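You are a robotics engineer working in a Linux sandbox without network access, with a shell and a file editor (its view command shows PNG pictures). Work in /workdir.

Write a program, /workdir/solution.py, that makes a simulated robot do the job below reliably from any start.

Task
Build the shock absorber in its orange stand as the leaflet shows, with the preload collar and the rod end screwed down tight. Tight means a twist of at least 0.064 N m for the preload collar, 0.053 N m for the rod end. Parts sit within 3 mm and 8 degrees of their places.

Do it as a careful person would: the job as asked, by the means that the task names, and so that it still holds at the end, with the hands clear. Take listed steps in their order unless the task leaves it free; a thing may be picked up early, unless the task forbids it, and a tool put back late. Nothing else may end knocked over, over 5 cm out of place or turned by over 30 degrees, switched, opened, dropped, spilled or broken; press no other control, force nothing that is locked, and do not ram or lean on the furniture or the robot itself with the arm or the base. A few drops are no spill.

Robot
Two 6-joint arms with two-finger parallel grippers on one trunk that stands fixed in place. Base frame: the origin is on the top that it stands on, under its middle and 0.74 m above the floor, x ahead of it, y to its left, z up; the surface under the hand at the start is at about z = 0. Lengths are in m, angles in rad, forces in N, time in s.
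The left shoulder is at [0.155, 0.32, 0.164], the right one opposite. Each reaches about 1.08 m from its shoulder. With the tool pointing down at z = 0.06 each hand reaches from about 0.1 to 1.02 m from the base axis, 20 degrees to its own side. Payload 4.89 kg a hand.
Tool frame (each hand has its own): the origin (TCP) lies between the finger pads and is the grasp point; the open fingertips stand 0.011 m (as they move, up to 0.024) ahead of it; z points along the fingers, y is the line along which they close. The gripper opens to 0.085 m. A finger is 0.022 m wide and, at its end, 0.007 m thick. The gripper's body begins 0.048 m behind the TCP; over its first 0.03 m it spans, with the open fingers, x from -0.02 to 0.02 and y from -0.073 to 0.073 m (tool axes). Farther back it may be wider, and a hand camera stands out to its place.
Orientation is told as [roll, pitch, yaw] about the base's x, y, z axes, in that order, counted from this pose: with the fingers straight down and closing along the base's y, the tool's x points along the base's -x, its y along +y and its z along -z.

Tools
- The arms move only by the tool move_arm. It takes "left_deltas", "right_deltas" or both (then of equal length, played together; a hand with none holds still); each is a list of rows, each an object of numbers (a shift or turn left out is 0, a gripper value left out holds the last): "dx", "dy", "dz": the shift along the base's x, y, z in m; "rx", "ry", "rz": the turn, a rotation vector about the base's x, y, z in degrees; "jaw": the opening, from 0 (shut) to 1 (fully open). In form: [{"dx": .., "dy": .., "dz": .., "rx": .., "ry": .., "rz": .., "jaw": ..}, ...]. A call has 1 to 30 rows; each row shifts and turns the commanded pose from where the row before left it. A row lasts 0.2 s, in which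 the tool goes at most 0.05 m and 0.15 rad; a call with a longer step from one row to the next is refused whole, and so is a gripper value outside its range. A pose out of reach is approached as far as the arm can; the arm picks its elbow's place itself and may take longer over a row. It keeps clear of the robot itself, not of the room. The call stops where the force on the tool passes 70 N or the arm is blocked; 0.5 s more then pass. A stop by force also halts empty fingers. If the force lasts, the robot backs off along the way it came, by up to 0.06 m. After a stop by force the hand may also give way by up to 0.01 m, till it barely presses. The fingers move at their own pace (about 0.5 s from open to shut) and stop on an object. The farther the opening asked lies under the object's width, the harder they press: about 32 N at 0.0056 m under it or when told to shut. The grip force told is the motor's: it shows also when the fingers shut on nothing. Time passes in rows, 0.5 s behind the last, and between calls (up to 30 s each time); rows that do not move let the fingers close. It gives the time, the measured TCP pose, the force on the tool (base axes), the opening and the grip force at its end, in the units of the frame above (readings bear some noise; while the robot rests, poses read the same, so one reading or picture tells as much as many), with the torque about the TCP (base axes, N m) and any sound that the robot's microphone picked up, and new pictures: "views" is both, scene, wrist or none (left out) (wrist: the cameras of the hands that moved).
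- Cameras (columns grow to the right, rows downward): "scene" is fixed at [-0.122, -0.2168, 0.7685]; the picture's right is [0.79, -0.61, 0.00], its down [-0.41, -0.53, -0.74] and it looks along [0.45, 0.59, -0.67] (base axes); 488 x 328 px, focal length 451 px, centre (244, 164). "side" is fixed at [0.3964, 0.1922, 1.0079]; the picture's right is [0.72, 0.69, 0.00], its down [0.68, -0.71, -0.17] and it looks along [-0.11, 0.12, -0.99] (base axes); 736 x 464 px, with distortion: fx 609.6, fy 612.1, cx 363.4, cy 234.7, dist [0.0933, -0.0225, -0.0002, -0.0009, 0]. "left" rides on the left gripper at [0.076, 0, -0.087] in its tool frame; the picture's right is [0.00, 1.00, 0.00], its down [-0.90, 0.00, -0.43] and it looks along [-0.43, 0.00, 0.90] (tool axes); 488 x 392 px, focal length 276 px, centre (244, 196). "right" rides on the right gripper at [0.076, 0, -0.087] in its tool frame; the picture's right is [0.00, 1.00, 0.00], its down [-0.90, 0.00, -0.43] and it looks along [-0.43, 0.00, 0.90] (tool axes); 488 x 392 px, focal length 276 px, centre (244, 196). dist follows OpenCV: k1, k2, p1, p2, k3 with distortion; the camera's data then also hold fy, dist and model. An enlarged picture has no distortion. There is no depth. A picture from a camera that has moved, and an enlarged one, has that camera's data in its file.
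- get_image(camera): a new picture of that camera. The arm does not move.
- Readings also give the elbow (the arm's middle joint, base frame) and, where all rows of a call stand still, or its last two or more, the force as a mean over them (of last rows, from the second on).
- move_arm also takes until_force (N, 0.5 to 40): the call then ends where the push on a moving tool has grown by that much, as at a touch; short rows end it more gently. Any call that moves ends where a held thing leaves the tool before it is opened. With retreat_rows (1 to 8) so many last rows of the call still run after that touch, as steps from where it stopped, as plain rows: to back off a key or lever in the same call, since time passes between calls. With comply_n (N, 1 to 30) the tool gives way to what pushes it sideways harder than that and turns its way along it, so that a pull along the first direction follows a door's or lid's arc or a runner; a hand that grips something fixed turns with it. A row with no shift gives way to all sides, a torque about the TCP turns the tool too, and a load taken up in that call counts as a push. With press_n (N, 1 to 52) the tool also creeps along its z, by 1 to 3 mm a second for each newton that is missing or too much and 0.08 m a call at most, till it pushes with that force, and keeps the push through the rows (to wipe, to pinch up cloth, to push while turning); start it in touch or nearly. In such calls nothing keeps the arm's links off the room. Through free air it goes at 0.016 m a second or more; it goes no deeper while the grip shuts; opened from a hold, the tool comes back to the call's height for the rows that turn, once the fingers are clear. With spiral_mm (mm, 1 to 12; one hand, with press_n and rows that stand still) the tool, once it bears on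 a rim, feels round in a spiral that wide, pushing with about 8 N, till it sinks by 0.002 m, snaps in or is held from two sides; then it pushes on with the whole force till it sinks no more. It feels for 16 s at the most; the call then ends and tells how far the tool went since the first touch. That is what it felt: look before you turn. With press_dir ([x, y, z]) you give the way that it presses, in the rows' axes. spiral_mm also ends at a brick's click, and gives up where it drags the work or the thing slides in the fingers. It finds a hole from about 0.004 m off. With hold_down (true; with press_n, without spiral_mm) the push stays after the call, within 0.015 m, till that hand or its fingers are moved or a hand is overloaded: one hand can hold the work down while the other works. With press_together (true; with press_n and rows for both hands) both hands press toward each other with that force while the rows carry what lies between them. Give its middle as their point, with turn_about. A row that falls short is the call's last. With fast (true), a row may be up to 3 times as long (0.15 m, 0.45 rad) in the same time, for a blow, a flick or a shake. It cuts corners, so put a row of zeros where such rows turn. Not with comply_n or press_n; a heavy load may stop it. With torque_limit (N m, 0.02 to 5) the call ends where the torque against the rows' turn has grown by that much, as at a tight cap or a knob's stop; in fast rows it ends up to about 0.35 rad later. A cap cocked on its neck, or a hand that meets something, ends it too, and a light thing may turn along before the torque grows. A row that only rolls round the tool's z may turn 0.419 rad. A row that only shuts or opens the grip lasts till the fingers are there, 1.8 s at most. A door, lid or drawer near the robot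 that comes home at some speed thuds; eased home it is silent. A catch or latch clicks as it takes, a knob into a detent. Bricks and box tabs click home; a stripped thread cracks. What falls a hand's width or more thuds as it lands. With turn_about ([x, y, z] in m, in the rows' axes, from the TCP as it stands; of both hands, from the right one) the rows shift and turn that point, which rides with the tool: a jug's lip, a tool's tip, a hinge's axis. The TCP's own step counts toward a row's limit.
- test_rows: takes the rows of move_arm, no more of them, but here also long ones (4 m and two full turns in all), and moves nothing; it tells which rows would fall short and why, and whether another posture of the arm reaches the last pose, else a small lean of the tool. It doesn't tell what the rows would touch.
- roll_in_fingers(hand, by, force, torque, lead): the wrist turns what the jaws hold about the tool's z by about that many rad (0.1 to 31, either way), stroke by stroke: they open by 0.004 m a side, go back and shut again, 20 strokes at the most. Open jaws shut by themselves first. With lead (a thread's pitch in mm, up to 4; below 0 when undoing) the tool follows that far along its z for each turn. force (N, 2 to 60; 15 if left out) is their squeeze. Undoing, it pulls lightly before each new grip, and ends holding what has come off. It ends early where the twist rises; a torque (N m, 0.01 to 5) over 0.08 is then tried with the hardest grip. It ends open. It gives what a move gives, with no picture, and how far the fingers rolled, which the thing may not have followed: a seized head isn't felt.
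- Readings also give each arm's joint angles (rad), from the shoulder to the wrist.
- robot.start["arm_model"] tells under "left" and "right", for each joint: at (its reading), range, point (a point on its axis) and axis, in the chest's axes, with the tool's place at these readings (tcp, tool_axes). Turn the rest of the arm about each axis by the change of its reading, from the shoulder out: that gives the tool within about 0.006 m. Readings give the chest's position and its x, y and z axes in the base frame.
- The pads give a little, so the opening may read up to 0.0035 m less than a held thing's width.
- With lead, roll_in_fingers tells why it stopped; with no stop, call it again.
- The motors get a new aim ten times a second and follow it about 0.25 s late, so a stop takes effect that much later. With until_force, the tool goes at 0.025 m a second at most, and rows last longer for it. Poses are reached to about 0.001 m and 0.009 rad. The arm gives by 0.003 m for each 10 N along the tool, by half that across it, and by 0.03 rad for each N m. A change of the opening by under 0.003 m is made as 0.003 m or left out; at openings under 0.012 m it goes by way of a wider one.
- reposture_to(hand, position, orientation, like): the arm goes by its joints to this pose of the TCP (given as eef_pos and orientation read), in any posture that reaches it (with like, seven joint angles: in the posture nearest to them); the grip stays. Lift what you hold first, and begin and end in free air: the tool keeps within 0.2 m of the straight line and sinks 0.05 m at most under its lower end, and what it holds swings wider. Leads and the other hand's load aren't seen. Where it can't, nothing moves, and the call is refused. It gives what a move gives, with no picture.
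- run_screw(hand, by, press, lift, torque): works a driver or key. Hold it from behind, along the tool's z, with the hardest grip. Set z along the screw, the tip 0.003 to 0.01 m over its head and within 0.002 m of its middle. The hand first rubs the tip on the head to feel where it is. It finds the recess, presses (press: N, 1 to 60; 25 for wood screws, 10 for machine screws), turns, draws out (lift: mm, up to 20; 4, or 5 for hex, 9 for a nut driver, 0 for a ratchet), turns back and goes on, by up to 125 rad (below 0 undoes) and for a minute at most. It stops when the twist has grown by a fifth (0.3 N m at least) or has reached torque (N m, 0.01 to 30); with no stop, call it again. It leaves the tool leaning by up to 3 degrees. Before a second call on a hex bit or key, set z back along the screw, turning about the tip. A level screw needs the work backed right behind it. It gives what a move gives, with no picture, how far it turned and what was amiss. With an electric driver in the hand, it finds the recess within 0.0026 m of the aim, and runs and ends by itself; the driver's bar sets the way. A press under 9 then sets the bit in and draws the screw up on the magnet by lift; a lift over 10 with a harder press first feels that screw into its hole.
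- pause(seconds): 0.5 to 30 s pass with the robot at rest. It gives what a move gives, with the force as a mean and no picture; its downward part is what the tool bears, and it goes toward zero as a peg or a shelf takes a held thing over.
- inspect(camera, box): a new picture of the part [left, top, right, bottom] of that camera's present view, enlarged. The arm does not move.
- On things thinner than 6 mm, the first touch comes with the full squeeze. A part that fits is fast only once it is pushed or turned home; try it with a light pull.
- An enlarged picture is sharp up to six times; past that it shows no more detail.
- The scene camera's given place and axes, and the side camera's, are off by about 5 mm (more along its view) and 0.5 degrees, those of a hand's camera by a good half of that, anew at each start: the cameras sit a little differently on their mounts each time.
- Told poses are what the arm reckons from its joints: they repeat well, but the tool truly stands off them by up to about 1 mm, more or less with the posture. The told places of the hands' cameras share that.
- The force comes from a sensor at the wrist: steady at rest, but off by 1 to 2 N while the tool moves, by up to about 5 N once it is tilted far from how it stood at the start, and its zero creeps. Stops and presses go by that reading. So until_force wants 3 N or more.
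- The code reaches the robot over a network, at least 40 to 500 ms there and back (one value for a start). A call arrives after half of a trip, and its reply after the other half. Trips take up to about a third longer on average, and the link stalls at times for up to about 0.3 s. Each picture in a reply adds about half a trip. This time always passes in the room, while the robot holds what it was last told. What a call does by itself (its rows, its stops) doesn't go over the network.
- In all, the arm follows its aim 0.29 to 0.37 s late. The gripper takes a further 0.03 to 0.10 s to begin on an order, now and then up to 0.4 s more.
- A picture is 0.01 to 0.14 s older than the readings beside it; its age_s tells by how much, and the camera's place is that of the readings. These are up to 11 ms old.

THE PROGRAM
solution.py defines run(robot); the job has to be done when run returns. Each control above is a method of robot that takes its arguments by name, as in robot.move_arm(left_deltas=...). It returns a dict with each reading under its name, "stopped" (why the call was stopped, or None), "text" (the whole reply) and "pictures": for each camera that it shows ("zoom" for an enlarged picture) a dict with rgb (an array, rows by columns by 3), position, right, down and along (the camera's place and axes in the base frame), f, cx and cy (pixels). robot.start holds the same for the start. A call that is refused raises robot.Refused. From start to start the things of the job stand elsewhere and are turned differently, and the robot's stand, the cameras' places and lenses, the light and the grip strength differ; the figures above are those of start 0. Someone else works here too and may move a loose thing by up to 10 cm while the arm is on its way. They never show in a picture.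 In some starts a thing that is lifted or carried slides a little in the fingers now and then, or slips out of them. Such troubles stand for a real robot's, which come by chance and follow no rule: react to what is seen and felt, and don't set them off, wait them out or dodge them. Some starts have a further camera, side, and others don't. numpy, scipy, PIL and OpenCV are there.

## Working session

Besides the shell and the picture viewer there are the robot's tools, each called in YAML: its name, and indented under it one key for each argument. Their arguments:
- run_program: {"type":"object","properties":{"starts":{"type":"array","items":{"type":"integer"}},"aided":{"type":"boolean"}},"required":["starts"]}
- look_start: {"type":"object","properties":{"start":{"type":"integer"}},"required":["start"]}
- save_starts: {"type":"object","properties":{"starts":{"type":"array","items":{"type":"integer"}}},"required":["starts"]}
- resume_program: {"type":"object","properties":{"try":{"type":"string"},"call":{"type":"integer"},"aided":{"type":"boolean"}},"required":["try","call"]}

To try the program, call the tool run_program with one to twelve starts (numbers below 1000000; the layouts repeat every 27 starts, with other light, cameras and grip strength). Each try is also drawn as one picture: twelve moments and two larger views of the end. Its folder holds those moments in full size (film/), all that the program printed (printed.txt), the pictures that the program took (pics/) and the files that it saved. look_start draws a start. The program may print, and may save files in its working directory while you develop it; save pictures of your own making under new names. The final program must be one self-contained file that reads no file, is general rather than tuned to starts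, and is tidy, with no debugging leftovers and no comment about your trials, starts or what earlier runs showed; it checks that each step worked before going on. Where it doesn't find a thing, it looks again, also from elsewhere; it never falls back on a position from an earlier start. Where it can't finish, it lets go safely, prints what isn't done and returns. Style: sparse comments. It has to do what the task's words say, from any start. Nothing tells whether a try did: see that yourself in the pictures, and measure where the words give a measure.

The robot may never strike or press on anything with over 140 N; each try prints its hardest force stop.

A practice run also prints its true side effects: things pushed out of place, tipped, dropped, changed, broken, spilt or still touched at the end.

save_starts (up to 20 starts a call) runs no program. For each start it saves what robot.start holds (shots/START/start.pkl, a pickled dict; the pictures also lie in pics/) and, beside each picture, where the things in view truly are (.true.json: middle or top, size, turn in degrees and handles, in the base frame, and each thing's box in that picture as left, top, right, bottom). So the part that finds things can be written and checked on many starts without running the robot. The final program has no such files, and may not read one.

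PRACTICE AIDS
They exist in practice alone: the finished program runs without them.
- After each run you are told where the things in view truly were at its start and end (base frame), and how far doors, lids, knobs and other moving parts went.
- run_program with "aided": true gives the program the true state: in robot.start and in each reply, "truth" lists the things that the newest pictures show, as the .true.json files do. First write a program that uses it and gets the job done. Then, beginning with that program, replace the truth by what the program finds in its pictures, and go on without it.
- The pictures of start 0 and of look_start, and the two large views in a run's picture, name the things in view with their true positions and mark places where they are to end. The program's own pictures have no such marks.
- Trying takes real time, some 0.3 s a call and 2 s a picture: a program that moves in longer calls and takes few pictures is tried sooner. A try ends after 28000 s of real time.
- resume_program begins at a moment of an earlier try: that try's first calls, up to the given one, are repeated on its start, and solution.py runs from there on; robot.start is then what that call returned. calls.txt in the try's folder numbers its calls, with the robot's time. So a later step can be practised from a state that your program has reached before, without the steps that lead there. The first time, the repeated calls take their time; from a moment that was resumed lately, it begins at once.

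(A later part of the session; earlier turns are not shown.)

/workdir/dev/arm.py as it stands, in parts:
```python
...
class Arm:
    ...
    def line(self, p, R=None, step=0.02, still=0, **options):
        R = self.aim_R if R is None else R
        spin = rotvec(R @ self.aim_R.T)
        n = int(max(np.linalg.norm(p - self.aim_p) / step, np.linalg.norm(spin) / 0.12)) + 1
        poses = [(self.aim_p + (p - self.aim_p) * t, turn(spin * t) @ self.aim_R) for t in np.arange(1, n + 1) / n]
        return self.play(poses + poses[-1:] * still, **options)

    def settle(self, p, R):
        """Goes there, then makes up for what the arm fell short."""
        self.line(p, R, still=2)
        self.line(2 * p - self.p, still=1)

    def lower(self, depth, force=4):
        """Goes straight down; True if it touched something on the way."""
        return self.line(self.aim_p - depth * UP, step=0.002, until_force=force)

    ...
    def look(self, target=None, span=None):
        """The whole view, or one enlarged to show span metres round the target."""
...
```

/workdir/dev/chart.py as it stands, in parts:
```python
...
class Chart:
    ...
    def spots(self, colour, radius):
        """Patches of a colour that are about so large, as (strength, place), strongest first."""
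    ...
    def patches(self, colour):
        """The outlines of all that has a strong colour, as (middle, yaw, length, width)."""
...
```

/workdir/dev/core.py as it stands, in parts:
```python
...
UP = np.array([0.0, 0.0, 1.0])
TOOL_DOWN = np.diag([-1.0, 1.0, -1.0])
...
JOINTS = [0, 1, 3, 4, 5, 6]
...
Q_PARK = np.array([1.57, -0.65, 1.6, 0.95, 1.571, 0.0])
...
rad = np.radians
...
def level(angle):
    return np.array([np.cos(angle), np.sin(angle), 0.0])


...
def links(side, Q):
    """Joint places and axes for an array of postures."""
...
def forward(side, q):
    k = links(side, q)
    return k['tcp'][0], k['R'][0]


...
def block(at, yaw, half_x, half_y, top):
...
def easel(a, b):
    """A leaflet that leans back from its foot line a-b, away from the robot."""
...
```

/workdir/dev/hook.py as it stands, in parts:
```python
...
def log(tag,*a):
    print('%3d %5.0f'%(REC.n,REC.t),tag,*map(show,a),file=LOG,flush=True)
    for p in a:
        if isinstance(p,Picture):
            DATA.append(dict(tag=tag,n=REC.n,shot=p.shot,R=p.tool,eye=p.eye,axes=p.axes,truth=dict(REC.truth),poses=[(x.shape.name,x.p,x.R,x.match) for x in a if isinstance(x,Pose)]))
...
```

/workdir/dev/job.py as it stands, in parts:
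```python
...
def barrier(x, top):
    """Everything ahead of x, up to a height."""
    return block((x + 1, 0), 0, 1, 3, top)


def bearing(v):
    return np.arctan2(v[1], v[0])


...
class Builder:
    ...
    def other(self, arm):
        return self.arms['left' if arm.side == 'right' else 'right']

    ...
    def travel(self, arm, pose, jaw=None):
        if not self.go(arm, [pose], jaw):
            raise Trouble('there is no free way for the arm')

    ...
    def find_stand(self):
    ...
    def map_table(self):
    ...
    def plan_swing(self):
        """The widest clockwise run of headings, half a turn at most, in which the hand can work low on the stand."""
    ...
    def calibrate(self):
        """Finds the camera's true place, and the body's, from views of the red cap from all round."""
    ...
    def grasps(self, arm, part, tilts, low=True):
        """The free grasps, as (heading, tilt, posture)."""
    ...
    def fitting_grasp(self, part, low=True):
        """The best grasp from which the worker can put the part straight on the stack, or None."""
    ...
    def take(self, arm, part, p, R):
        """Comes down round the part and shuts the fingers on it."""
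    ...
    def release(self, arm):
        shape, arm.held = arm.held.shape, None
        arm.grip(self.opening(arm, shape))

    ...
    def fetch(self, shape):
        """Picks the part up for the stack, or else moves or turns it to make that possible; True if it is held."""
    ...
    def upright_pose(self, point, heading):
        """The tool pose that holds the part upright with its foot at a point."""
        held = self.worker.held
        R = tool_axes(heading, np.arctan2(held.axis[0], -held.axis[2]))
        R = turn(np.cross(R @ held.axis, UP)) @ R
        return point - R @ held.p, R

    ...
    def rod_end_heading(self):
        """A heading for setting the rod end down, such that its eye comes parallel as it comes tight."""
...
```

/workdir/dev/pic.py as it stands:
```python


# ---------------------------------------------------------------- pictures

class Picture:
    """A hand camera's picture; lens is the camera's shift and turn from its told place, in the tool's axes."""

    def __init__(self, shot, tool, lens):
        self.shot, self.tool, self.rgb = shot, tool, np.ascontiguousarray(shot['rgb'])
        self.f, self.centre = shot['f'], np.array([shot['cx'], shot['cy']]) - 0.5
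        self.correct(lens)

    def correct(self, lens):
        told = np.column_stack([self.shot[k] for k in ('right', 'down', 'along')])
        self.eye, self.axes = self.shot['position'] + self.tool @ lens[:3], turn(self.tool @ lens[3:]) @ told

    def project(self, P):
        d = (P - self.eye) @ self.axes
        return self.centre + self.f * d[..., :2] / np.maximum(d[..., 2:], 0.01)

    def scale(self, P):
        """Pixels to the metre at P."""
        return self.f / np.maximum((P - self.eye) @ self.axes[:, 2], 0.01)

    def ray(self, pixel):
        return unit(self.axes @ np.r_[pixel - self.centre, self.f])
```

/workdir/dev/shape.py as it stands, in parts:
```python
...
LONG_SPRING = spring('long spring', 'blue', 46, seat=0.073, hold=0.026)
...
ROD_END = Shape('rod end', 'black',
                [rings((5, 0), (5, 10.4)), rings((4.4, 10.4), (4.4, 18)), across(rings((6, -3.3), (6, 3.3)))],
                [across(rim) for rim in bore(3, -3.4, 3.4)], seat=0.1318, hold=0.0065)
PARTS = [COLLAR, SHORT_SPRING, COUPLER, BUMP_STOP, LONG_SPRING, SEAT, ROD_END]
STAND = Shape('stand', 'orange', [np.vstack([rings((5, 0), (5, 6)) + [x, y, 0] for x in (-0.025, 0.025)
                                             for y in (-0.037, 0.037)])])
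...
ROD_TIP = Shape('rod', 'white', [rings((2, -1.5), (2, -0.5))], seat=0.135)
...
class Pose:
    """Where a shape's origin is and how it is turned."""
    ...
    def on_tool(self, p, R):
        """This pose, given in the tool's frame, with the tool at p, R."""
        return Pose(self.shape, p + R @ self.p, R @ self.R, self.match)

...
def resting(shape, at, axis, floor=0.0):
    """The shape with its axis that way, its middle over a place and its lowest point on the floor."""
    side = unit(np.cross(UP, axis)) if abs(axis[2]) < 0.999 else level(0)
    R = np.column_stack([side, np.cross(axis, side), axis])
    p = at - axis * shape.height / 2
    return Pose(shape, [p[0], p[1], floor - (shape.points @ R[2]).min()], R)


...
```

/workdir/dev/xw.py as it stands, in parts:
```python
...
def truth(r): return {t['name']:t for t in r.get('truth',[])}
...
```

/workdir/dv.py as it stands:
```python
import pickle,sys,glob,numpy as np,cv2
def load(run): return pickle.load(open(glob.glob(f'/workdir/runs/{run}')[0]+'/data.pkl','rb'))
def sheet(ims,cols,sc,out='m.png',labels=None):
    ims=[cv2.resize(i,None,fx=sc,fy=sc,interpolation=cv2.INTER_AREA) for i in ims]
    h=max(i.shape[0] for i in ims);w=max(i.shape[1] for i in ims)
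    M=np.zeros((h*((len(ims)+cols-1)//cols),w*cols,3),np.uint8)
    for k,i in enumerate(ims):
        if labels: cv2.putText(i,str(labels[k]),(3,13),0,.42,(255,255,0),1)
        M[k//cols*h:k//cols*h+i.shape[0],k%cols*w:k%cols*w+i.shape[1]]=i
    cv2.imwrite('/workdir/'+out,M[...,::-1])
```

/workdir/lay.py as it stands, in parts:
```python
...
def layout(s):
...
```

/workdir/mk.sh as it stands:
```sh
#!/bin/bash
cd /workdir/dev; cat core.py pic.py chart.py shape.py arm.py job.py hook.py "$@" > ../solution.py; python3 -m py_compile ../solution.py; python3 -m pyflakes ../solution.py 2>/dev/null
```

View /workdir/runs/029_start4/film.png

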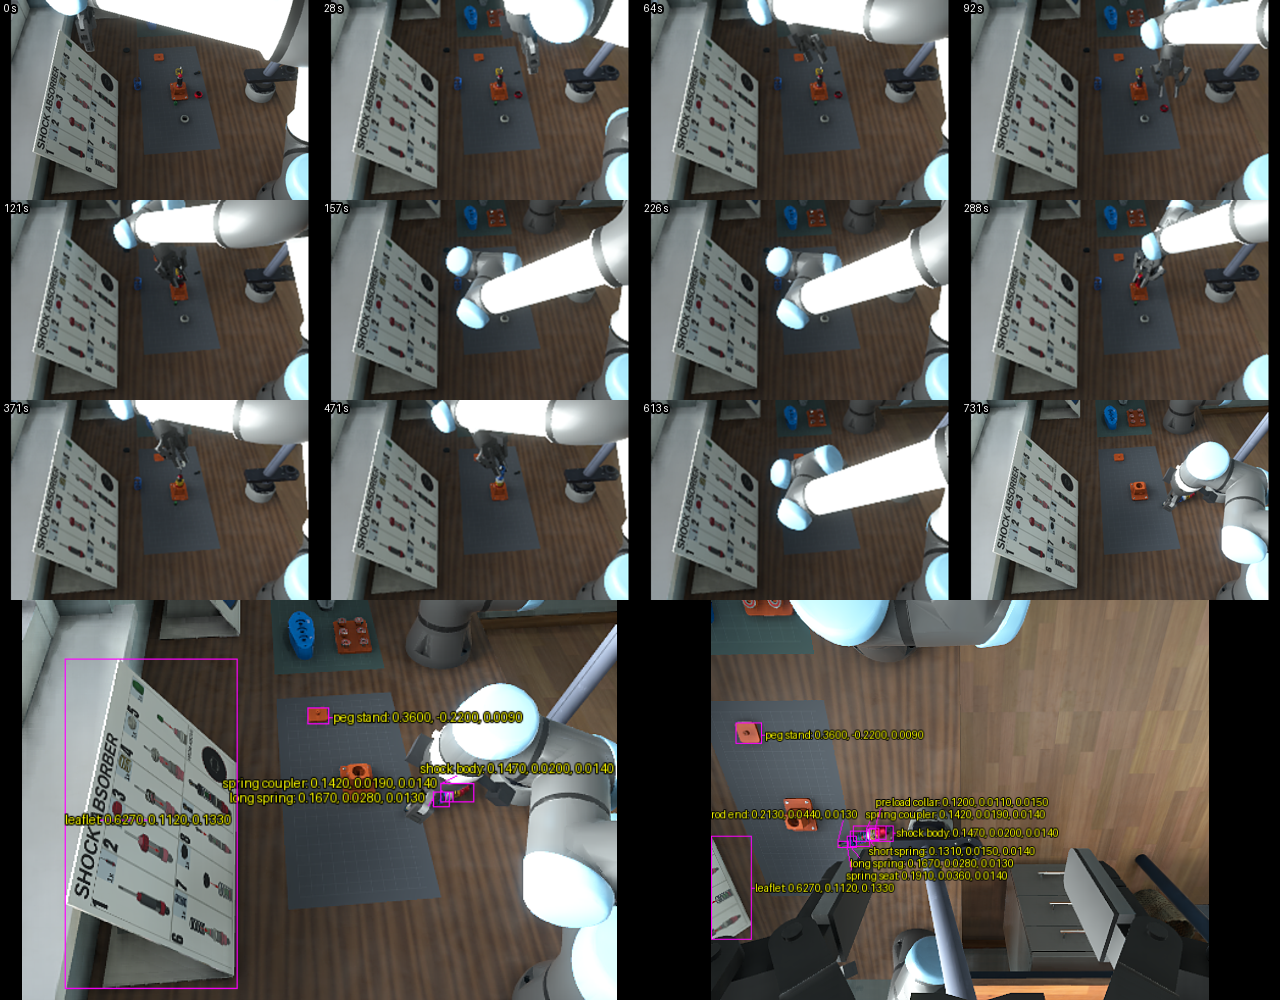

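```bash
cd /workdir; sed -n 275,300p runs/029_start4/calls.txt | cut -c1-220; cat t5.py
```

```text
275 570.0 s move_arm
276 571.1 s move_arm
277 573.4 s move_arm
278 574.8 s move_arm
279 576.1 s move_arm
280 576.2 s inspect
281 577.7 s move_arm
282 578.8 s move_arm
283 580.0 s move_arm
284 580.9 s move_arm
285 582.2 s move_arm
286 582.3 s inspect
287 583.8 s move_arm
288 584.9 s move_arm
289 586.0 s move_arm
290 587.0 s move_arm
291 588.5 s move_arm
292 595.0 s move_arm
293 596.5 s move_arm
294 598.3 s move_arm
295 599.4 s move_arm
296 601.7 s move_arm
297 606.3 s move_arm
298 606.4 s inspect
299 608.6 s move_arm
300 608.6 s get_image
from dv import *
import glob
def log(*a): pass
exec(''.join(open('dev/'+f).read() for f in('core.py','pic.py','chart.py','shape.py','arm.py','job.py')))
BY={s.name:s for s in PARTS+[STAND,CAP,ROD_TIP]}
np.set_printoptions(precision=4, suppress=True, linewidth=200)
def pic(d):
    p=Picture(d['shot'],d['R'],np.zeros(6)); p.eye,p.axes=d['eye'],d['axes']; return p
def pose(d,i=0): n,p,R,m=d['poses'][i]; return Pose(BY[n],p,R,m)
def draw(pic,pose,col=(255,0,255),im=None):
    im=pic.rgb.copy() if im is None else im
    for u in pic.project(pose.outline(pic)[0]): cv2.circle(im,(int(round(u[0]*8)),int(round(u[1]*8))),10,col,-1,cv2.LINE_AA,3)
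    return im
def items(runs,tag=None,name=None):
    for r in sorted(glob.glob('/workdir/runs/'+runs+'/data.pkl')):
        for d in pickle.load(open(r,'rb')):
            d['run']=r.split('/')[-2]
            if (tag is None or d['tag'] in tag.split(',')) and (name is None or d['poses'] and name in d['poses'][0][0]): yield d
if __name__=='__main__':
    a=sys.argv; D=list(items(a[1],a[2],a[3] if len(a)>3 and a[3] else None))
    if len(a)>4: D=eval('D['+a[4]+']')
    cols=4 if len(D)<=12 else 6
    sheet([draw(pic(d),pose(d)) if d['poses'] else d['shot']['rgb'].copy() for d in D],cols,3.2/cols,labels=['%s %d %s %.2f'%(d['run'][9:],d['n'],d['tag'],d['poses'][0][3] if d['poses'] else 0) for d in D])
```

```bash
cd /workdir; grep -n "" runs/029_start0/log.txt | cut -c1-220 | sed -n '14,200p' | grep -v "collar [0-9]" | head -60; grep -A13 "== 5 " summ.txt;  cut -c1-220 runs/029_start5/log.txt | tail -8
```

```text
14: 28    47 grasp right True [0. 0.] 0.0
15: 30    55 hover <preload collar [199.1 341.6   6.2] ax [0. 0. 1.] m 0.73 err [-0.9 -1.4  0.3] tilt 0> 
16: 30    55 both <preload collar [199.3 341.7   6.5] ax [ 0.   -0.01  1.  ] m 0.71 err [-0.7 -1.3  0.5] tilt 0>
17: 35    64 grip 0.0297 31.1 [-0.0003 -0.0001 -0.0007]
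18: 37    68 set down [0.229  0.4271 0.    ] [0. 0.] [-0.004  0.002  1.   ] 0.0013407511299375237
19: 44    77 identify preload collar [0.41 0.71 0.48]
20: 44    77 peer <preload collar [228.  425.8   6.2] ax [0. 0. 1.] m 0.71 err [-2.  -1.2  0.3] tilt 0> 
21: 44    77 grasp right True [170.   38.6] None
22: 46    85 hover <preload collar [228.4 426.2   6.2] ax [0. 0. 1.] m 0.70 err [-1.6 -0.8  0.3] tilt 0> 
23: 46    85 both <preload collar [228.3 426.    6.5] ax [0.01 0.02 1.  ] m 0.68 err [-1.7 -1.   0.5] tilt 0>
24: 51    94 grip 0.03 31.6 [ 0.0004 -0.0003 -0.0006]
25: 55    99 held <preload collar [249.4 318.9 151.7] ax [0. 0. 1.] m 0.70 err [-1.6 -0.1 -2.3] tilt 1>  <preload collar [248.9 320.  153.2] ax [0. 0. 1.] m 0.70 err [-2.1  1.  -0.8] tilt 1>
26: 59   114 lowered True [-0.0001 -0.0003  0.0425] 0.0442 [-2.4 -0.1 -0.6]
27: 63   118 tip <rod [248.7 320.  134.8] ax [0. 0. 1.] m 0.89 err [-1.3 -0. ] tilt 0> 
28: 63   118 stack <preload collar [248.  319.3  48.2] ax [0. 0. 1.] m 0.60 err [-2.  -0.7 -2.8] tilt 0> 
29: 65   123 aside <preload collar [248.7 320.   50.4] ax [0. 0. 1.] m 0.00 err [-1.3 -0.  -0.5] tilt 0> 
30: 65   123 side None
32: 73   150 STOP stopped in row 12 (right hand): the torque grew by the amount asked; the commanded pose is now the measured one
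42:109   249 STOP stopped in row 14 (right hand): the torque grew by the amount asked; the commanded pose is now the measured one
47:125   291 STOP stopped in row 13 (right hand): the torque grew by the amount asked; the commanded pose is now the measured one
49:129   298 STOP stopped in row 3 (right hand): the torque grew by the amount asked; the commanded pose is now the measured one
51:133   304 STOP stopped in row 4 (right hand): the torque grew by the amount asked; the commanded pose is now the measured one
52:133   304    lim 0.22 True 10.0 [ 0.02  0.07 -0.08]
53:137   309 STOP stopped in row 4 (right hand): the torque grew by the amount asked; the commanded pose is now the measured one
54:137   309    lim 0.3 True 11.0 [ 0.03  0.01 -0.08]
55:141   319    lim 0.45 False 99.0 [-0.08 -0.05  0.33]
56:142   320 probe None
57:145   325 tip <rod [248.5 319.8 134.8] ax [0. 0. 1.] m 0.90 err [-1.5 -0.2] tilt 0> 
58:145   325 stack <preload collar [247.8 319.3  43.4] ax [0. 0. 1.] m 0.57 err [-2.2 -0.7 -3.6] tilt 0> 
59:147   329 aside <preload collar [248.5 319.8  50.4] ax [0. 0. 1.] m 0.00 err [-1.5 -0.2  3.5] tilt 0> 
60:147   329 side None
61:150   332 identify short spring [0.59 0.62]
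62:150   332 peer <short spring [314.9 190.9   9. ] ax [0. 0. 1.] m 0.62 err [-2.1 -1.1  0. ] tilt 0> 
63:150   332 grasp right True [70.  38.6] None
64:152   336 hover <short spring [315.4 191.9   9. ] ax [0. 0. 1.] m 0.66 err [-1.6 -0.1  0. ] tilt 0> 
65:152   336 both <short spring [315.3 191.6   9.5] ax [0.03 0.02 1.  ] m 0.58 err [-1.7 -0.4  0.5] tilt 0>
66:157   345 grip 0.0263 31.3 [0.0003 0.0003 0.0002]
67:161   352 held <short spring [248.5 320.5 154.6] ax [-0.  0.  1.] m 0.57 err [-0.5  0.5 -1.4] tilt 0>  <short spring [249.8 319.6 156. ] ax [-0.  0.  1.] m 0.66 err [ 0.8 -0.4 -0. ] tilt 0>
68:165   366 lowered True [ 0.0003 -0.0003  0.0477] 0.049 [-2.3 -0.5 -0.5]
69:169   371 tip <rod [248.4 319.6 134.8] ax [0. 0. 1.] m 0.88 err [-1.6 -0.4] tilt 0> 
70:169   371 stack <short spring [248.  318.8  56.3] ax [0. 0. 1.] m 0.65 err [-2.  -0.2 -1.7] tilt 0> 
71:171   375 aside <short spring [248.4 319.6  58. ] ax [0. 0. 1.] m 0.00 err [-1.6  0.6  0. ] tilt 0> 
72:171   375 side None
73:174   378 identify spring coupler [0.39 0.58]
74:174   378 peer <spring coupler [ 88.2 307.1   6.5] ax [0. 0. 1.] m 0.58 err [-0.8 -0.9 -0.5] tilt 0> 
75:174   378 grasp right True [130.   38.6] None
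76:176   382 hover <spring coupler [ 87.5 307.7   6.5] ax [0. 0. 1.] m 0.75 err [-1.5 -0.3 -0.5] tilt 0> 
77:176   382 both <spring coupler [ 87.6 307.5   5.8] ax [-0.03  0.04  1.  ] m 0.73 err [-1.4 -0.5 -1.2] tilt 0>
78:178   385 TROUBLE the right arm was stopped: out of reach
79:183   389 identify spring coupler [0.4  0.67]
80:183   389 peer <spring coupler [ 88.2 307.    6.5] ax [0. 0. 1.] m 0.67 err [-0.8 -1.  -0.5] tilt 0> 
81:183   389 grasp right True [130.   38.6] None
82:185   392 hover <spring coupler [ 87.6 307.9   6.5] ax [0. 0. 1.] m 0.74 err [-1.4 -0.1 -0.5] tilt 0> 
83:185   392 both <spring coupler [ 87.6 307.7   5.5] ax [-0.02  0.03  1.  ] m 0.77 err [-1.4 -0.3 -1.5] tilt 0>
84:187   394 TROUBLE the right arm was stopped: out of reach
85:192   400 identify spring coupler [0.4  0.58]
86:192   400 peer <spring coupler [ 88.  307.1   6.5] ax [0. 0. 1.] m 0.58 err [-1.  -0.9 -0.5] tilt 0> 
87:192   400 grasp right True [130.   38.6] None
88:194   404 hover <spring coupler [ 87.6 307.9   6.5] ax [0. 0. 1.] m 0.74 err [-1.4 -0.1 -0.5] tilt 0> 
89:194   404 both <spring coupler [ 87.6 307.7   6.2] ax [-0.03  0.04  1.  ] m 0.65 err [-1.4 -0.3 -0.8] tilt 0>
== 5 ['scene', 'right', 'left', 'side'] [0.1696, 0.6831, 0.2981] [0.3839, 0.0577, 0.363] [0.0, 0.0, 0.0] [0.0001, -0.0001, 0.1641]
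   bearing rack     [0.205, -0.08, 0.009] [0.122, 0.08, 0.017] -90.0 0 [0.0, 0.017]
   bump stop        [0.21, 0.363, 0.007] [0.013, 0.013, 0.013] -67.0 0 [0.0, 0.013]
   gearbox cover    [0.325, -0.078, 0.016] [0.144, 0.058, 0.033] -87.0 0 [0.0, 0.033]
   long spring      [0.237, 0.447, 0.023] [0.027, 0.027, 0.046] -147.0 0 [0.0, 0.046]
   peg stand        [0.31, 0.18, 0.009] [0.04, 0.04, 0.017] -90.0 0 [0.0, 0.017]
   preload collar   [0.254, 0.306, 0.006] [0.03, 0.03, 0.012] -152.0 0 [0.0, 0.013]
   rod end          [0.149, 0.065, 0.005] [0.012, 0.01, 0.027] 171.0 95 [-0.002, 0.011]
   shock body       [0.25, 0.37, 0.075] [0.024, 0.024, 0.121] -90.0 0 [0.014, 0.135]
   short spring     [0.437, 0.194, 0.009] [0.027, 0.027, 0.018] -42.0 0 [0.0, 0.018]
   spring coupler   [0.189, 0.322, 0.007] [0.028, 0.028, 0.013] 16.0 0 [0.0, 0.013]
   spring seat      [0.274, 0.545, 0.006] [0.028, 0.028, 0.012] 47.0 0 [0.0, 0.012]
== 6 ['scene', 'right', 'left', 'side'] [0.4292, 0.5147, 0.298] [0.4658, 0.0904, 0.3219] [0.0, 0.0, 0.0] [0.0001, 0.0002, 0.1641]
   bump stop        [0.161, 0.077, 0.007] [0.013, 0.013, 0.013] 71.0 0 [0.0, 0.013]
276   508 peer <bump stop [209.1 363.7   6.5] ax [0. 0. 1.] m 0.79 err [-0.9  0.7 -0.5] tilt 0> 
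276   508 TROUBLE the fingers cannot get round it
281   513 identify bump stop [0.42 0.78 0.43]
281   513 peer <bump stop [209.1 363.7   6.5] ax [0. 0. 1.] m 0.78 err [-0.9  0.7 -0.5] tilt 0> 
281   513 TROUBLE the fingers cannot get round it
286   519 identify bump stop [0.43 0.78 0.43]
286   519 peer <bump stop [209.1 363.7   6.5] ax [0. 0. 1.] m 0.78 err [-0.9  0.7 -0.5] tilt 0> 
286   519 TROUBLE the fingers cannot get round it
```

```bash
cd /workdir; python3 t5.py '029_start[1234]' held 'rod end' '::2'; python3 - <<'E'
from PIL import Image
print(Image.open('/workdir/m.png').size)
E
```

```text
(1560, 627)
```

View /workdir/m.png

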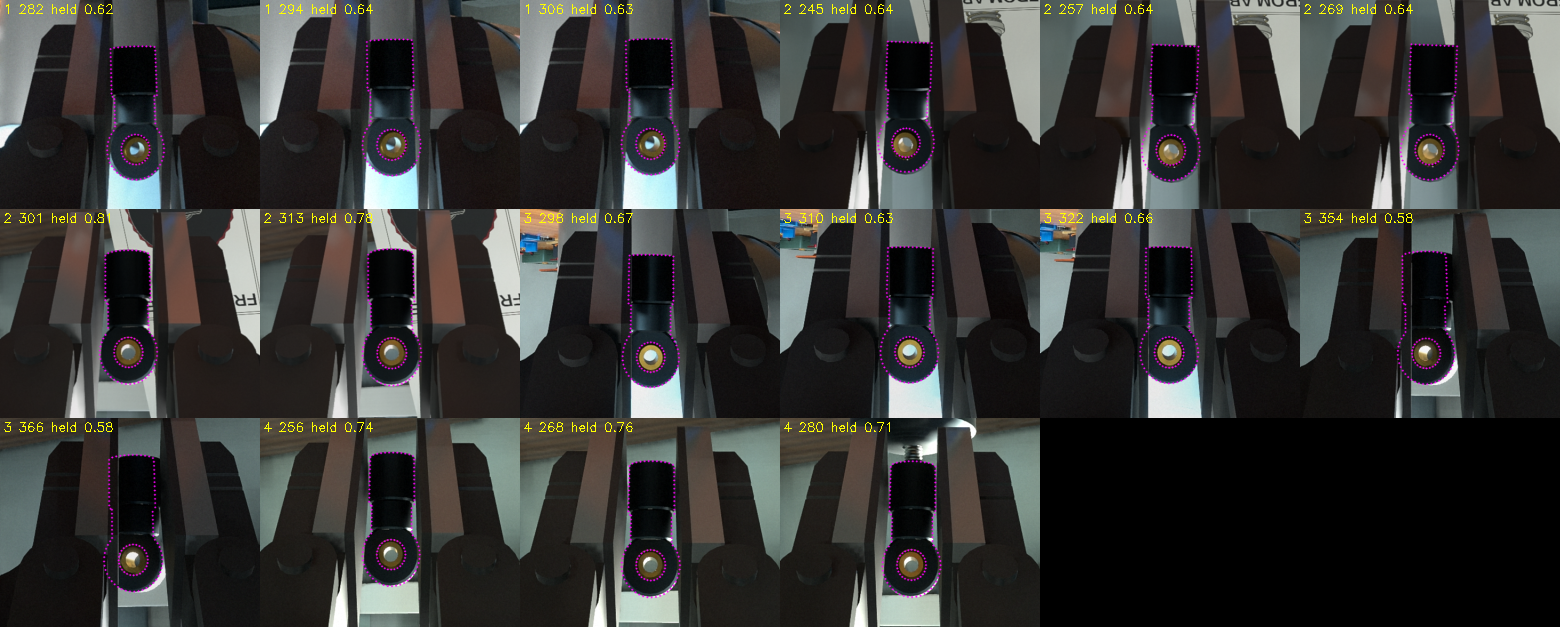

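```bash
cd /workdir; ls shots | tr '\n' ' '; cat > t6.py <<'E'
from t5 import *
for n in range(27):
    try: s=pickle.load(open(f'shots/{n}/start.pkl','rb'))
    except Exception as e: print(n,'none'); continue
    print(n,np.round(s['left_joint angles'],2),np.round(s['right_joint angles'],2))
s=pickle.load(open('shots/5/start.pkl','rb'))
for j in s['arm_model']['left']['joints'] if 'joints' in s['arm_model']['left'] else s['arm_model']['left']: print(j)
print(s['text'][:1500] if 'text' in s else s.keys())
E
python3 t6.py; cat feas.py | head -60
```

```text
0 1 10 11 12 13 14 15 16 17 18 19 2 20 21 22 23 24 25 26 27 28 29 3 30 31 4 5 54 55 6 7 8 9 0 [-0.76 -0.25  0.    1.92  1.67  1.57 -0.76] [0.75 0.18 0.   1.42 1.6  1.57 0.75]
1 [-0.54 -0.23  0.    1.73  1.5   1.57 -0.54] [0.73 0.16 0.   1.52 1.69 1.57 0.73]
2 [0.61 0.5  0.   1.08 1.58 1.57 0.61] [-0.71 -0.21  0.    1.88  1.67  1.57 -0.71]
3 [-1.34 -0.26  0.    1.72  1.46  1.57 -1.34] [0.69 0.35 0.   1.2  1.54 1.57 0.69]
4 [0.44 0.3  0.   1.24 1.54 1.57 0.44] [-0.33  0.02  0.    1.43  1.46  1.57 -0.33]
5 [ 2.46 -1.59  0.    1.78  0.19  1.57  2.45] [0.74 0.16 0.   1.35 1.52 1.57 0.74]
6 [-0.61 -0.32  0.    1.96  1.64  1.57 -0.61] [0.69 0.35 0.   1.22 1.57 1.57 0.69]
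7 [-0.19 -0.14  0.    1.83  1.69  1.57 -0.19] [0.26 0.09 0.   1.49 1.58 1.57 0.26]
8 [-0.63 -0.46  0.    1.91  1.44  1.57 -0.63] [0.69 0.34 0.   1.23 1.57 1.57 0.68]
9 [-1.29 -0.19  0.    1.9   1.71  1.57 -1.29] [0.74 0.16 0.   1.45 1.62 1.57 0.74]
10 [-0.67 -0.33  0.    1.91  1.58  1.57 -0.67] [0.7  0.12 0.   1.36 1.48 1.57 0.7 ]
11 [-1.3  -0.21  0.    1.67  1.46  1.57 -1.3 ] [0.62 0.26 0.   1.42 1.68 1.57 0.62]
12 [-1.3  -0.21  0.    1.76  1.55  1.57 -1.3 ] [0.55 0.43 0.   1.16 1.59 1.57 0.55]
13 [-0.88 -0.17  0.    1.84  1.68  1.57 -0.88] [0.76 0.19 0.   1.5  1.7  1.57 0.76]
14 [0.56 0.2  0.   1.48 1.69 1.57 0.56] [-0.63 -0.52  0.    1.87  1.35  1.57 -0.63]
15 [-0.54 -0.37  0.    1.98  1.61  1.57 -0.54] [0.73 0.16 0.   1.31 1.46 1.57 0.73]
16 [-0.52 -0.46  0.    1.88  1.42  1.57 -0.52] [0.75 0.19 0.   1.26 1.45 1.57 0.75]
17 [-0.45 -0.38  0.    1.76  1.38  1.57 -0.45] [0.67 0.08 0.   1.41 1.49 1.57 0.67]
18 [0.69 0.1  0.   1.38 1.48 1.57 0.68] [-0.43 -0.11  0.    1.64  1.52  1.57 -0.43]
19 [-0.76 -0.09  0.    1.54  1.46  1.57 -0.76] [0.76 0.2  0.   1.23 1.43 1.57 0.76]
20 [-0.82 -0.1   0.    1.69  1.59  1.57 -0.82] [0.68 0.09 0.   1.44 1.53 1.57 0.68]
21 [0.45 0.31 0.   1.31 1.63 1.57 0.45] [-0.67 -0.26  0.    1.77  1.51  1.57 -0.67]
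22 [-0.32  0.21  0.    1.46  1.67  1.57 -0.32] [0.53 0.16 0.   1.37 1.53 1.57 0.53]
23 [-1.24 -0.17  0.    1.73  1.56  1.57 -1.24] [0.64 0.04 0.   1.5  1.54 1.57 0.64]
24 [-0.74 -0.23  0.    1.67  1.44  1.57 -0.74] [0.58 0.23 0.   1.44 1.68 1.57 0.58]
25 [-0.58 -0.13  0.    1.65  1.52  1.57 -0.58] [0.73 0.15 0.   1.52 1.67 1.57 0.73]
26 [-1.62 -0.25  0.    1.79  1.54  1.57 -1.62] [0.63 0.28 0.   1.13 1.42 1.57 0.63]
at
range
point
axis
slides
tcp
tool_axes
t: 0.0
left_eef_pos: [0.1696, 0.6831, 0.2981]
left_orientation: [0.0, 0.0, 0.0]
left_contact_force: [0.0, 0.0, 0.0]
left_moment: [0.0, 0.0, 0.0]
left_grip_width: 0.0853
left_grasp_force: 0.1
left_joint angles: [2.456, -1.592, 0.0, 1.78, 0.187, 1.571, 2.454]
left_elbow: [0.3841, 0.695, 0.1549]
right_eef_pos: [0.3839, 0.0577, 0.363]
right_orientation: [0.0, 0.0, 0.0]
right_contact_force: [0.0, 0.0, 0.0]
right_moment: [0.0, 0.0, 0.0]
right_grip_width: 0.0853
right_grasp_force: 0.1
right_joint angles: [0.74, 0.164, 0.0, 1.351, 1.517, 1.571, 0.74]
right_elbow: [0.1069, -0.3681, 0.5829]
chest position: [0.0001, -0.0001, 0.1641]
chest axes: [[1.0, 0.0, 0.0], [0.0, 1.0, 0.0], [0.0, 0.0, 1.0]]
import sys,time; sys.path.insert(0,'dev')
from core import *
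from lay import layout
SZ={'short spring':(.0135,.018),'long spring':(.0135,.046),'preload collar':(.015,.0125),'spring coupler':(.014,.013),'bump stop':(.0065,.013),'spring seat':(.014,.012),'rod end':(.013,.012)}
ORDER=['preload collar','short spring','spring coupler','bump stop','long spring','spring seat']
TOP=[.04,.052,.066,.076,.105,.118,.13]
def world(s):
    th=layout(s)
    if 'shock body' in th: S=np.array(th['shock body']['centre'])*[1,1,0]
    else: S=np.array(th['peg stand']['centre'])*[1,1,0]+[-.06,.19,0]
    base=[block(S,0,.031,.038,.007),block(S,0,.02,.02,.037),post(S,.012,.092),post(S,.002,.135),block(S+[.06,-.19,0],0,.02,.02,.017),
      block(S+[1.4,0,0],0,1,3,.2),block(S+[1.45,0,0],0,1,3,2),block(S+[0,-.83,0],0,.12,.48,.05),easel(S+[.22,-.48,0],S+[.22,-.9,0])]
    L=th.get('leaflet',dict(centre=S+[.31,.1,0],yaw=-90))
    a=rad(L['yaw']); c=np.array(L['centre'])*[1,1,0]-.0965*level(a+np.pi/2)
    base.append(easel(c-.21*level(a),c+.21*level(a)))
    return th,S,base
def parked(side):
    k=links(side,Q_PARK)
    return [rod(a[0],b[0],r) for a,b,r in arm_rods(side,k)]+list(trunk(side))+MAST+[rod(k['tcp'][0],k['tcp'][0]-.2*k['R'][0][:,2],.09)]
TILT=rad(38.6)
if __name__=='__main__':
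  for s in range(27):
    th,S,base=world(s)
    print('==',s,S)
    for i,n in enumerate(ORDER):
        if n not in th: continue
        P=np.array(th[n]['centre'])*[1,1,0]
        sol=base+[post(th[m]['centre'],*SZ[m]) for m in ORDER[i+1:]+['rod end'] if m in th]+[post(S,.015,TOP[i])]
        line='   %-15s'%n
        for side in SIGN:
            jaw=2*SZ[n][0]+.008
            sp=Space(side,jaw,sol,parked('left' if side=='right' else 'right'))
            o=''
            for h in range(-180,180,10):
                R=tool_axes(rad(h),TILT); p=P+[0,0,.001 if n!='long spring' else .02]-R@[-.011,0,finger_tip(jaw-.008)]
                r=sp.room_along([(p+z*UP,R) for z in (0,.01,.02,.03,.05)],tips=.001,hand=.003,floor=-.01)
                o+='#' if r>0 else '.' if r==-1 else 'x'
            line+=' '+side[0]+':'+o
        far='left' if S[1]<0 else 'right'
        if '#' not in line.split(far[0]+':')[-1][:36]: print(line,'NONE' if '#' not in line else '')
```

```bash
cd /workdir; cat lay.py; cat > off.py <<'E'
from t5 import *
from lay import layout
class FR:
    def __init__(s,n): s.start=pickle.load(open(f'shots/{n}/start.pkl','rb'))
def builder(n,done=0,parked=True):
    b=Builder(FR(n)); th=layout(n); T=b.table
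    S=np.array(th['shock body']['centre'])*[1,1,0] if 'shock body' in th else np.array(th['peg stand']['centre'])*[1,1,0]+[-.06,.19,0]
    T.stand=Pose(STAND,S); b.rod=np.r_[S[:2],.135]; b.worker=b.arms['left' if S[1]<0 else 'right']; b.active=b.worker
    L=th.get('leaflet',dict(centre=S+[.31,.1,0],yaw=-90)); a=rad(L['yaw']); c=np.array(L['centre'])*[1,1,0]-.0965*level(a+np.pi/2)
    T.fixed=[easel(c-.215*level(a),c+.215*level(a)),barrier(S[0]+.39,3)]+[block(S+[1.15,y,0],0,1,1,.27) for y in(-1.45,1.45)]
    at=S+[.06,-.19,0]; T.patches=[(block(at,0,.022,.022,.02),at,.02)]
    for s in PARTS[:done]: T.stack_top=max(T.stack_top,s.seat+s.height+.001); del T.spots[s]
    for s in PARTS[done:]:
        if s.name not in th: continue
        at=np.array(th[s.name]['centre'])*[1,1,0]; T.spots[s]=[(1,at)]
        if s.colour not in('white','black'):
            top=.047 if s is LONG_SPRING else .02; T.patches.append((block(at,0,s.width/2+.001,s.width/2+.001,top),at,top))
    if parked:
        o=b.other(b.worker); o.q=Q_PARK.copy()
    return b,th
if __name__=='__main__':
  for n in (5,17,9,20,0,8,13,24):
    for i,s in enumerate(PARTS[:-1]):
        b,th=builder(n,i)
        if s.name not in th: continue
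        part=resting(s,np.array(th[s.name]['centre']),UP)
        if b.fitting_grasp(part): continue
        print(n,s.name,part.middle,b.rod)
        for arm in b.arms.values():
            for t in (56,44,38.6,25,12,0,-12,-25,-36,-44):
                g={round(np.degrees(x[0])) for x in b.grasps(arm,part,[rad(t)])}
                if g: print('   ',arm.side,t,sorted(g))
E
python3 off.py
```

```text
import json,glob,os,numpy as np,cv2
def layout(s):
    th={}
    for s2 in (s,s+27,s+54):
        for f in glob.glob(f'shots/{s2}/pics/*.true.json'):
            for t in json.load(open(f))['things']:
                n=t['name']
                if n=='leaflet' and abs(t['yaw']+90)<.1 and t['centre'][0] in(0.619,0.569) and t['centre'][1]<-0.3: n='leaflet2'
                th[n]=t
    return th
COL={'short spring':(0,220,220),'long spring':(255,80,0),'preload collar':(0,0,255),'spring coupler':(255,255,255),'bump stop':(0,200,0),'spring seat':(0,0,0),'rod end':(255,0,255)}
if __name__=='__main__':
    S=400; W,H=int(1.2*S),int(.72*S)
    M=np.full((H*7,W*4,3),120,np.uint8)
    for s in range(27):
        th=layout(s); im=np.full((H,W,3),120,np.uint8)
        P=lambda x,y:(int((0.65-y)*S),int((0.66-x)*S))
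        def box(c,sx,sy,yaw,col):
            a=np.radians(yaw);u=np.array([np.cos(a),np.sin(a)]);v=np.array([-u[1],u[0]])
            cv2.polylines(im,[np.array([P(*(np.array(c[:2])+i*sx/2*u+j*sy/2*v)) for i,j in((1,1),(1,-1),(-1,-1),(-1,1))])],True,col,1)
        for y in(.42,-.42): cv2.circle(im,P(.06,y),int(.075*S),(200,200,200),1)
        cv2.circle(im,P(0,0),int(.05*S),(50,50,50),1)
        for n,t in th.items():
            if n in COL: cv2.circle(im,P(*t['centre'][:2]),int(t['size'][0]/2*S)+1,COL[n],-1)
            elif n=='shock body': box(t['centre'],.062,.076,0,(0,128,255))
            else: box(t['centre'],t['size'][0],t['size'][1],t['yaw'],(0,128,255) if 'peg' in n else (220,220,220))
        if 'rod end' in th:
            t=th['rod end'];a=np.radians(t['yaw']);c=np.array(t['centre'][:2])
        cv2.putText(im,str(s),(5,20),0,.7,(255,255,255),2); cv2.rectangle(im,(0,0),(W,H),(0,0,0),1)
        M[(s//4)*H:(s//4+1)*H,(s%4)*W:(s%4+1)*W]=im
    cv2.imwrite('m.png',M)
5 bump stop [0.21   0.363  0.0065] [0.25  0.37  0.135]
5 long spring [0.237 0.447 0.023] [0.25  0.37  0.135]
    left 56 [-180, -170, -160, -150, -140]
    left 44 [-180, -170, -160, -150, -140]
    left 38.6 [-170, -160, -150, -140]
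    left 25 [-160, -150, -140]
    left -12 [30]
    left -25 [20, 30]
    left -36 [10, 20]
    left -44 [0, 10]
    right 12 [130, 140]
    right 0 [-140, -130, -120, -110, -50, -40, -30, -20, 40, 50, 90, 100, 110, 120, 130, 140, 150, 160]
    right -12 [-120, -110, -100, -60, -50, -40]
17 bump stop [0.29   0.344  0.0065] [0.25  0.32  0.135]
    left 44 [-180]
17 long spring [0.238 0.379 0.023] [0.25  0.32  0.135]
    left 56 [-160, -150, -140, -130]
    left 44 [-160, -150, -140, -130]
    left 38.6 [-150, -140, -130]
    right 12 [-140, -130, -120, -110, -100, -50, -40, -30, -20]
    right 0 [-130, -120, -110, -100, -60, -50, -40, -30, 50, 140, 150]
    right -12 [40, 50, 90, 100, 110, 120, 130, 140]
9 bump stop [0.27   0.409  0.0065] [0.25  0.22  0.135]
    left 56 [-120, -110, -100]
    left 44 [-140, -130, -120, -110, 100]
    left 38.6 [-150, -140, -130, -120, -110, 90, 100, 110, 140]
    left 25 [-180, -170, -160, -150, -140, -130, -120, 110, 120, 130, 140, 150, 160, 170]
    left 12 [-180, -170, -160, -150, -140, 140, 150, 160, 170]
    left -12 [-40, -30, -20, -10, 0, 10, 20]
    left -25 [-70, -60, -50, -40, -30, 60, 70]
    left -36 [-80, -70, -60, 70]
    left -44 [-80]
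    right 25 [30, 40, 50, 80, 90]
    right 12 [-180, -170, -160, -150, -60, -50, -40, -30, -20, -10, 0, 10, 20, 30, 40, 50, 80, 90, 100, 110, 120, 130, 140, 150, 160, 170]
    right 0 [-180, -170, -160, -150, -140, -130, -120, -110, -100, -90, -80, -70, -60, -50, -40, -30, -20, -10, 0, 10, 20, 30, 40, 50, 80, 90, 100, 110, 120, 130, 140, 150, 160, 170]
    right -12 [-180, -170, -160, -150, -140, -130, -120, -110, -100, -90, -80, -70, -60, -50, -40, -30, -20, -10, 0, 10, 20, 30, 120, 130, 140, 150, 160, 170]
    right -25 [-150, -140, -130, -120, -110, -100, -90]
    right -44 [-120]
20 spring coupler [0.291  0.389  0.0065] [0.25  0.32  0.135]
    left 44 [-140, -130, -120]
    left 38.6 [-180, -170, -160, -150, -140, -130, -120]
    left 25 [-170, -160, -150, -140, -130, -120, -110]
    left 12 [-170, -160, -150, -140]
    left -12 [10, 50, 60, 70]
    left -25 [50, 60, 70]
    left -36 [60]
    right 25 [-180, -170, 170]
    right 12 [-170, -160, -150, -140, -100, -90, -80, -70, -60, 20, 30, 90, 100]
    right 0 [-170, -160, -150, -100, -90, -80, -70, -60, 10, 20, 30, 40, 50, 80, 90, 100, 110, 120]
    right -12 [-160, -150, -140, -100, -90, -80, 10, 20, 30, 40, 50, 80, 90, 100, 110, 120]
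    right -25 [-10, 0, 10]
    right -36 [-10]
20 bump stop [0.234  0.388  0.0065] [0.25  0.32  0.135]
    left 56 [-150, -140]
    left 44 [-150, -140]
    left 38.6 [-150, -140]
    right 25 [-160]
    right 12 [-150, -140, -130, -120, -110]
    right 0 [-130, -120, -110, -100, -50, 50, 130]
    right -12 [30, 40, 50, 90, 100, 110]
    right -25 [20]
0 preload collar [0.2    0.343  0.0063] [0.25  0.32  0.135]
    right 0 [0, 10]
8 long spring [0.158 0.342 0.023] [0.25  0.32  0.135]
    left 56 [90, 100]
    right 56 [90, 100]
    right 44 [90]
    right -12 [-70]
    right -25 [-50, -40]
    right -44 [-90]
13 short spring [ 0.088 -0.049  0.009] [0.25  0.22  0.135]
24 spring seat [0.177 0.333 0.006] [0.25  0.32  0.135]
    right 0 [-70, -60]
```

```bash
cd /workdir; cat > dev/e19.py <<'E'
def experiment(robot):
    s=robot.start
    print(s['right_eef_pos'],s['right_joint angles'],s['left_joint angles'])
    r=robot.test_rows(right_deltas=[dict(dz=-0.01)]*8)
    print(r['text'][:1500]); print([k for k in r])
    for d in (dict(dy=-.01),dict(dy=-.02),dict(dx=.01),dict(dx=.02)):
        r=robot.test_rows(right_deltas=[d]+[dict(dz=-0.01)]*8); print(d,r['text'][:400])
    k=links('right',np.array(s['right_joint angles'])[JOINTS]); print(k['R'][0],k['wrist'])
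E
./mk.sh e19.py
```

```text
(no output)
```

resume_program:
  try: "029_start0"
  call: 177
  aided: true

```text
start 0: the program ran to its end; ended at 384 s after 5 calls; force stops 0; side effects: none; picture: runs/030_start0/film.png
truly, at the start (base frame, m): short spring middle [0.317, 0.192, 0.009], turned -175.0 degrees; spring coupler middle [0.089, 0.308, 0.007], turned 67.0 degrees; bump stop middle [0.159, 0.261, 0.007], turned -45.0 degrees; long spring middle [0.368, 0.243, 0.023], turned 59.0 degrees; spring seat middle [0.329, 0.316, 0.006], turned -58.0 degrees; preload collar middle [0.2, 0.343, 0.006], turned -35.0 degrees; rod end middle [0.389, 0.289, 0.005], turned 120.0 degrees; leaflet middle [0.545, 0.451, 0.133], turned -84.0 degrees; peg stand middle [0.31, 0.13, 0.009], turned -90.0 degrees; gearbox cover middle [0.325, -0.128, 0.016], turned -87.0 degrees; skate bearing middle [0.226, -0.088, 0.017], turned -90.0 degrees; shock body middle [0.25, 0.32, 0.075], turned -90.0 degrees; skate bearing middle [0.226, -0.13, 0.017], turned -90.0 degrees; skate bearing middle [0.184, -0.088, 0.017], turned -90.0 degrees; skate bearing middle [0.184, -0.13, 0.017], turned -90.0 degrees; bearing rack middle [0.205, -0.13, 0.009], turned -90.0 degrees
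truly, at the end (base frame, m): short spring middle [0.25, 0.319, 0.058], turned -105.0 degrees; spring coupler middle [0.089, 0.308, 0.007], turned 67.0 degrees; bump stop middle [0.159, 0.261, 0.007], turned -45.0 degrees; long spring middle [0.368, 0.243, 0.023], turned 59.0 degrees; spring seat middle [0.329, 0.316, 0.006], turned -58.0 degrees; preload collar middle [0.25, 0.32, 0.047], turned -70.0 degrees; rod end middle [0.389, 0.289, 0.005], turned 120.0 degrees; shock body middle [0.25, 0.32, 0.075], turned -92.0 degrees; peg stand middle [0.31, 0.13, 0.009], turned -90.0 degrees; skate bearing middle [0.184, -0.088, 0.017], turned -90.0 degrees; skate bearing middle [0.226, -0.088, 0.017], turned -90.0 degrees
[0.0907, 0.3032, 0.1006] [1.147, 0.557, 0.0, 1.761, 2.646, 0.977, 2.119] [1.569, -0.649, 0.0, 1.6, 0.949, 1.571, 0.002]
right hand would fall short: row 1, 2, 3, 4, 5, 6, 7, 8 (row 1: the arm would meet the robot's body; short by 0.004 m and 0.0 rad; another posture of the arm reaches the last pose)
['stopped', 'text', 'right hand would fall short', 'truth', 'pictures']
{'dy': -0.01} right hand would fall short: row 3, 4, 5, 6, 7, 8, 9 (row 3: the arm would meet the robot's body; short by 0.004 m and 0.0 rad; another posture of the arm reaches the last pose)
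{'dy': -0.02} every row is in reach
{'dx': 0.01} right hand would fall short: row 3, 4, 5, 6, 7, 8, 9 (row 3: the arm would meet the robot's body; short by 0.01 m and 0.0 rad; another posture of the arm reaches the last pose)
{'dx': 0.02} right hand would fall short: row 3, 4, 5, 6, 7, 8, 9 (row 3: the arm would meet the robot's body; short by 0.009 m and 0.0 rad; another posture of the arm reaches the last pose)
[[-0.5052  0.7646 -0.4002]
 [ 0.6004  0.6445  0.4735]
 [ 0.62   -0.0011 -0.7846]] [[0.2706 0.0469 0.2584]]
calls 5 t 383.6 cpu 0
```

```bash
cd /workdir; cat > dev/e20.py <<'E'
def experiment(robot):
    b=Builder(robot); b.find_stand(); stand=b.table.stand
    b.worker=arm=b.arms['left' if stand.p[1]<0 else 'right']; b.rod=np.r_[stand.p[:2],ROD_TIP.seat]
    l=b.arms['left']
    if l.q[1]<-1.3:
        for q in (Q_PARK,np.array([2.45,-.65,1.6,.95,1.571,2.45]),np.array([2.45,-.5,1.9,1.4,1.571,2.45])):
            p,R=forward('left',q)
            try:
                r=robot.reposture_to(hand='left',position=list(map(float,p)),orientation=list(map(float,Rotation.from_matrix(R@TOOL_DOWN).as_euler('xyz'))),like=list(map(float,np.insert(q,2,0))))
                print(r['text'][:700]); l.take(r); l.aim_p,l.aim_R=l.p,l.R; break
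            except robot.Refused as e: print('refused',e)
        return
    b.map_table(); b.plan_swing(); b.calibrate(); b.eye_heading=bearing(b.table.stand.R[:,0])
    while not b.fetch(ROD_END): pass
    h=b.rod_end_heading()
    b.travel(arm,b.upright_pose(b.rod+.03*UP,h))
    off={1:.003*level(h),4:-.0035*level(h),2:0*UP,3:.003*level(h+1.57)}[{270:1,-30:4,-130:2}.get(int(round(stand.p[1]*100))*10,3)]
    arm.line(*b.upright_pose(b.rod+.006*UP,h),still=2)
    log('held',arm.held.on_tool(arm.p,arm.R),arm.look(b.rod+.008*UP,.06))
    arm.settle(*b.upright_pose(b.rod+off+.006*UP,h))
    t=arm.lower(.014); print('touch',t,arm.held.on_tool(arm.p,arm.R).p-b.rod,arm.force,off)
    log('held',arm.held.on_tool(arm.p,arm.R),arm.look(b.rod+.008*UP,.06))
    t0=robot.t
    r=robot.move_arm(**{arm.side+'_deltas':[dict(dx=0.)]*3},press_n=8,press_dir=[0,0,-1],spiral_mm=5)
    arm.take(r); arm.aim_p,arm.aim_R=arm.p,arm.R
    print(r['stopped'],[l for l in r['text'].splitlines() if ':' not in l[:24] or 'spiral' in l or 'felt' in l],robot.t-t0,arm.held.on_tool(arm.p,arm.R).p-b.rod,arm.force,arm.width)
    log('held',arm.held.on_tool(arm.p,arm.R),arm.look(b.rod+.008*UP,.06))
    b.release(arm); arm.line(arm.aim_p-.05*arm.aim_R[:,2]); arm.look(); print(robot.truth['rod end'])
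E
./mk.sh e20.py
```

```text
(no output)
```

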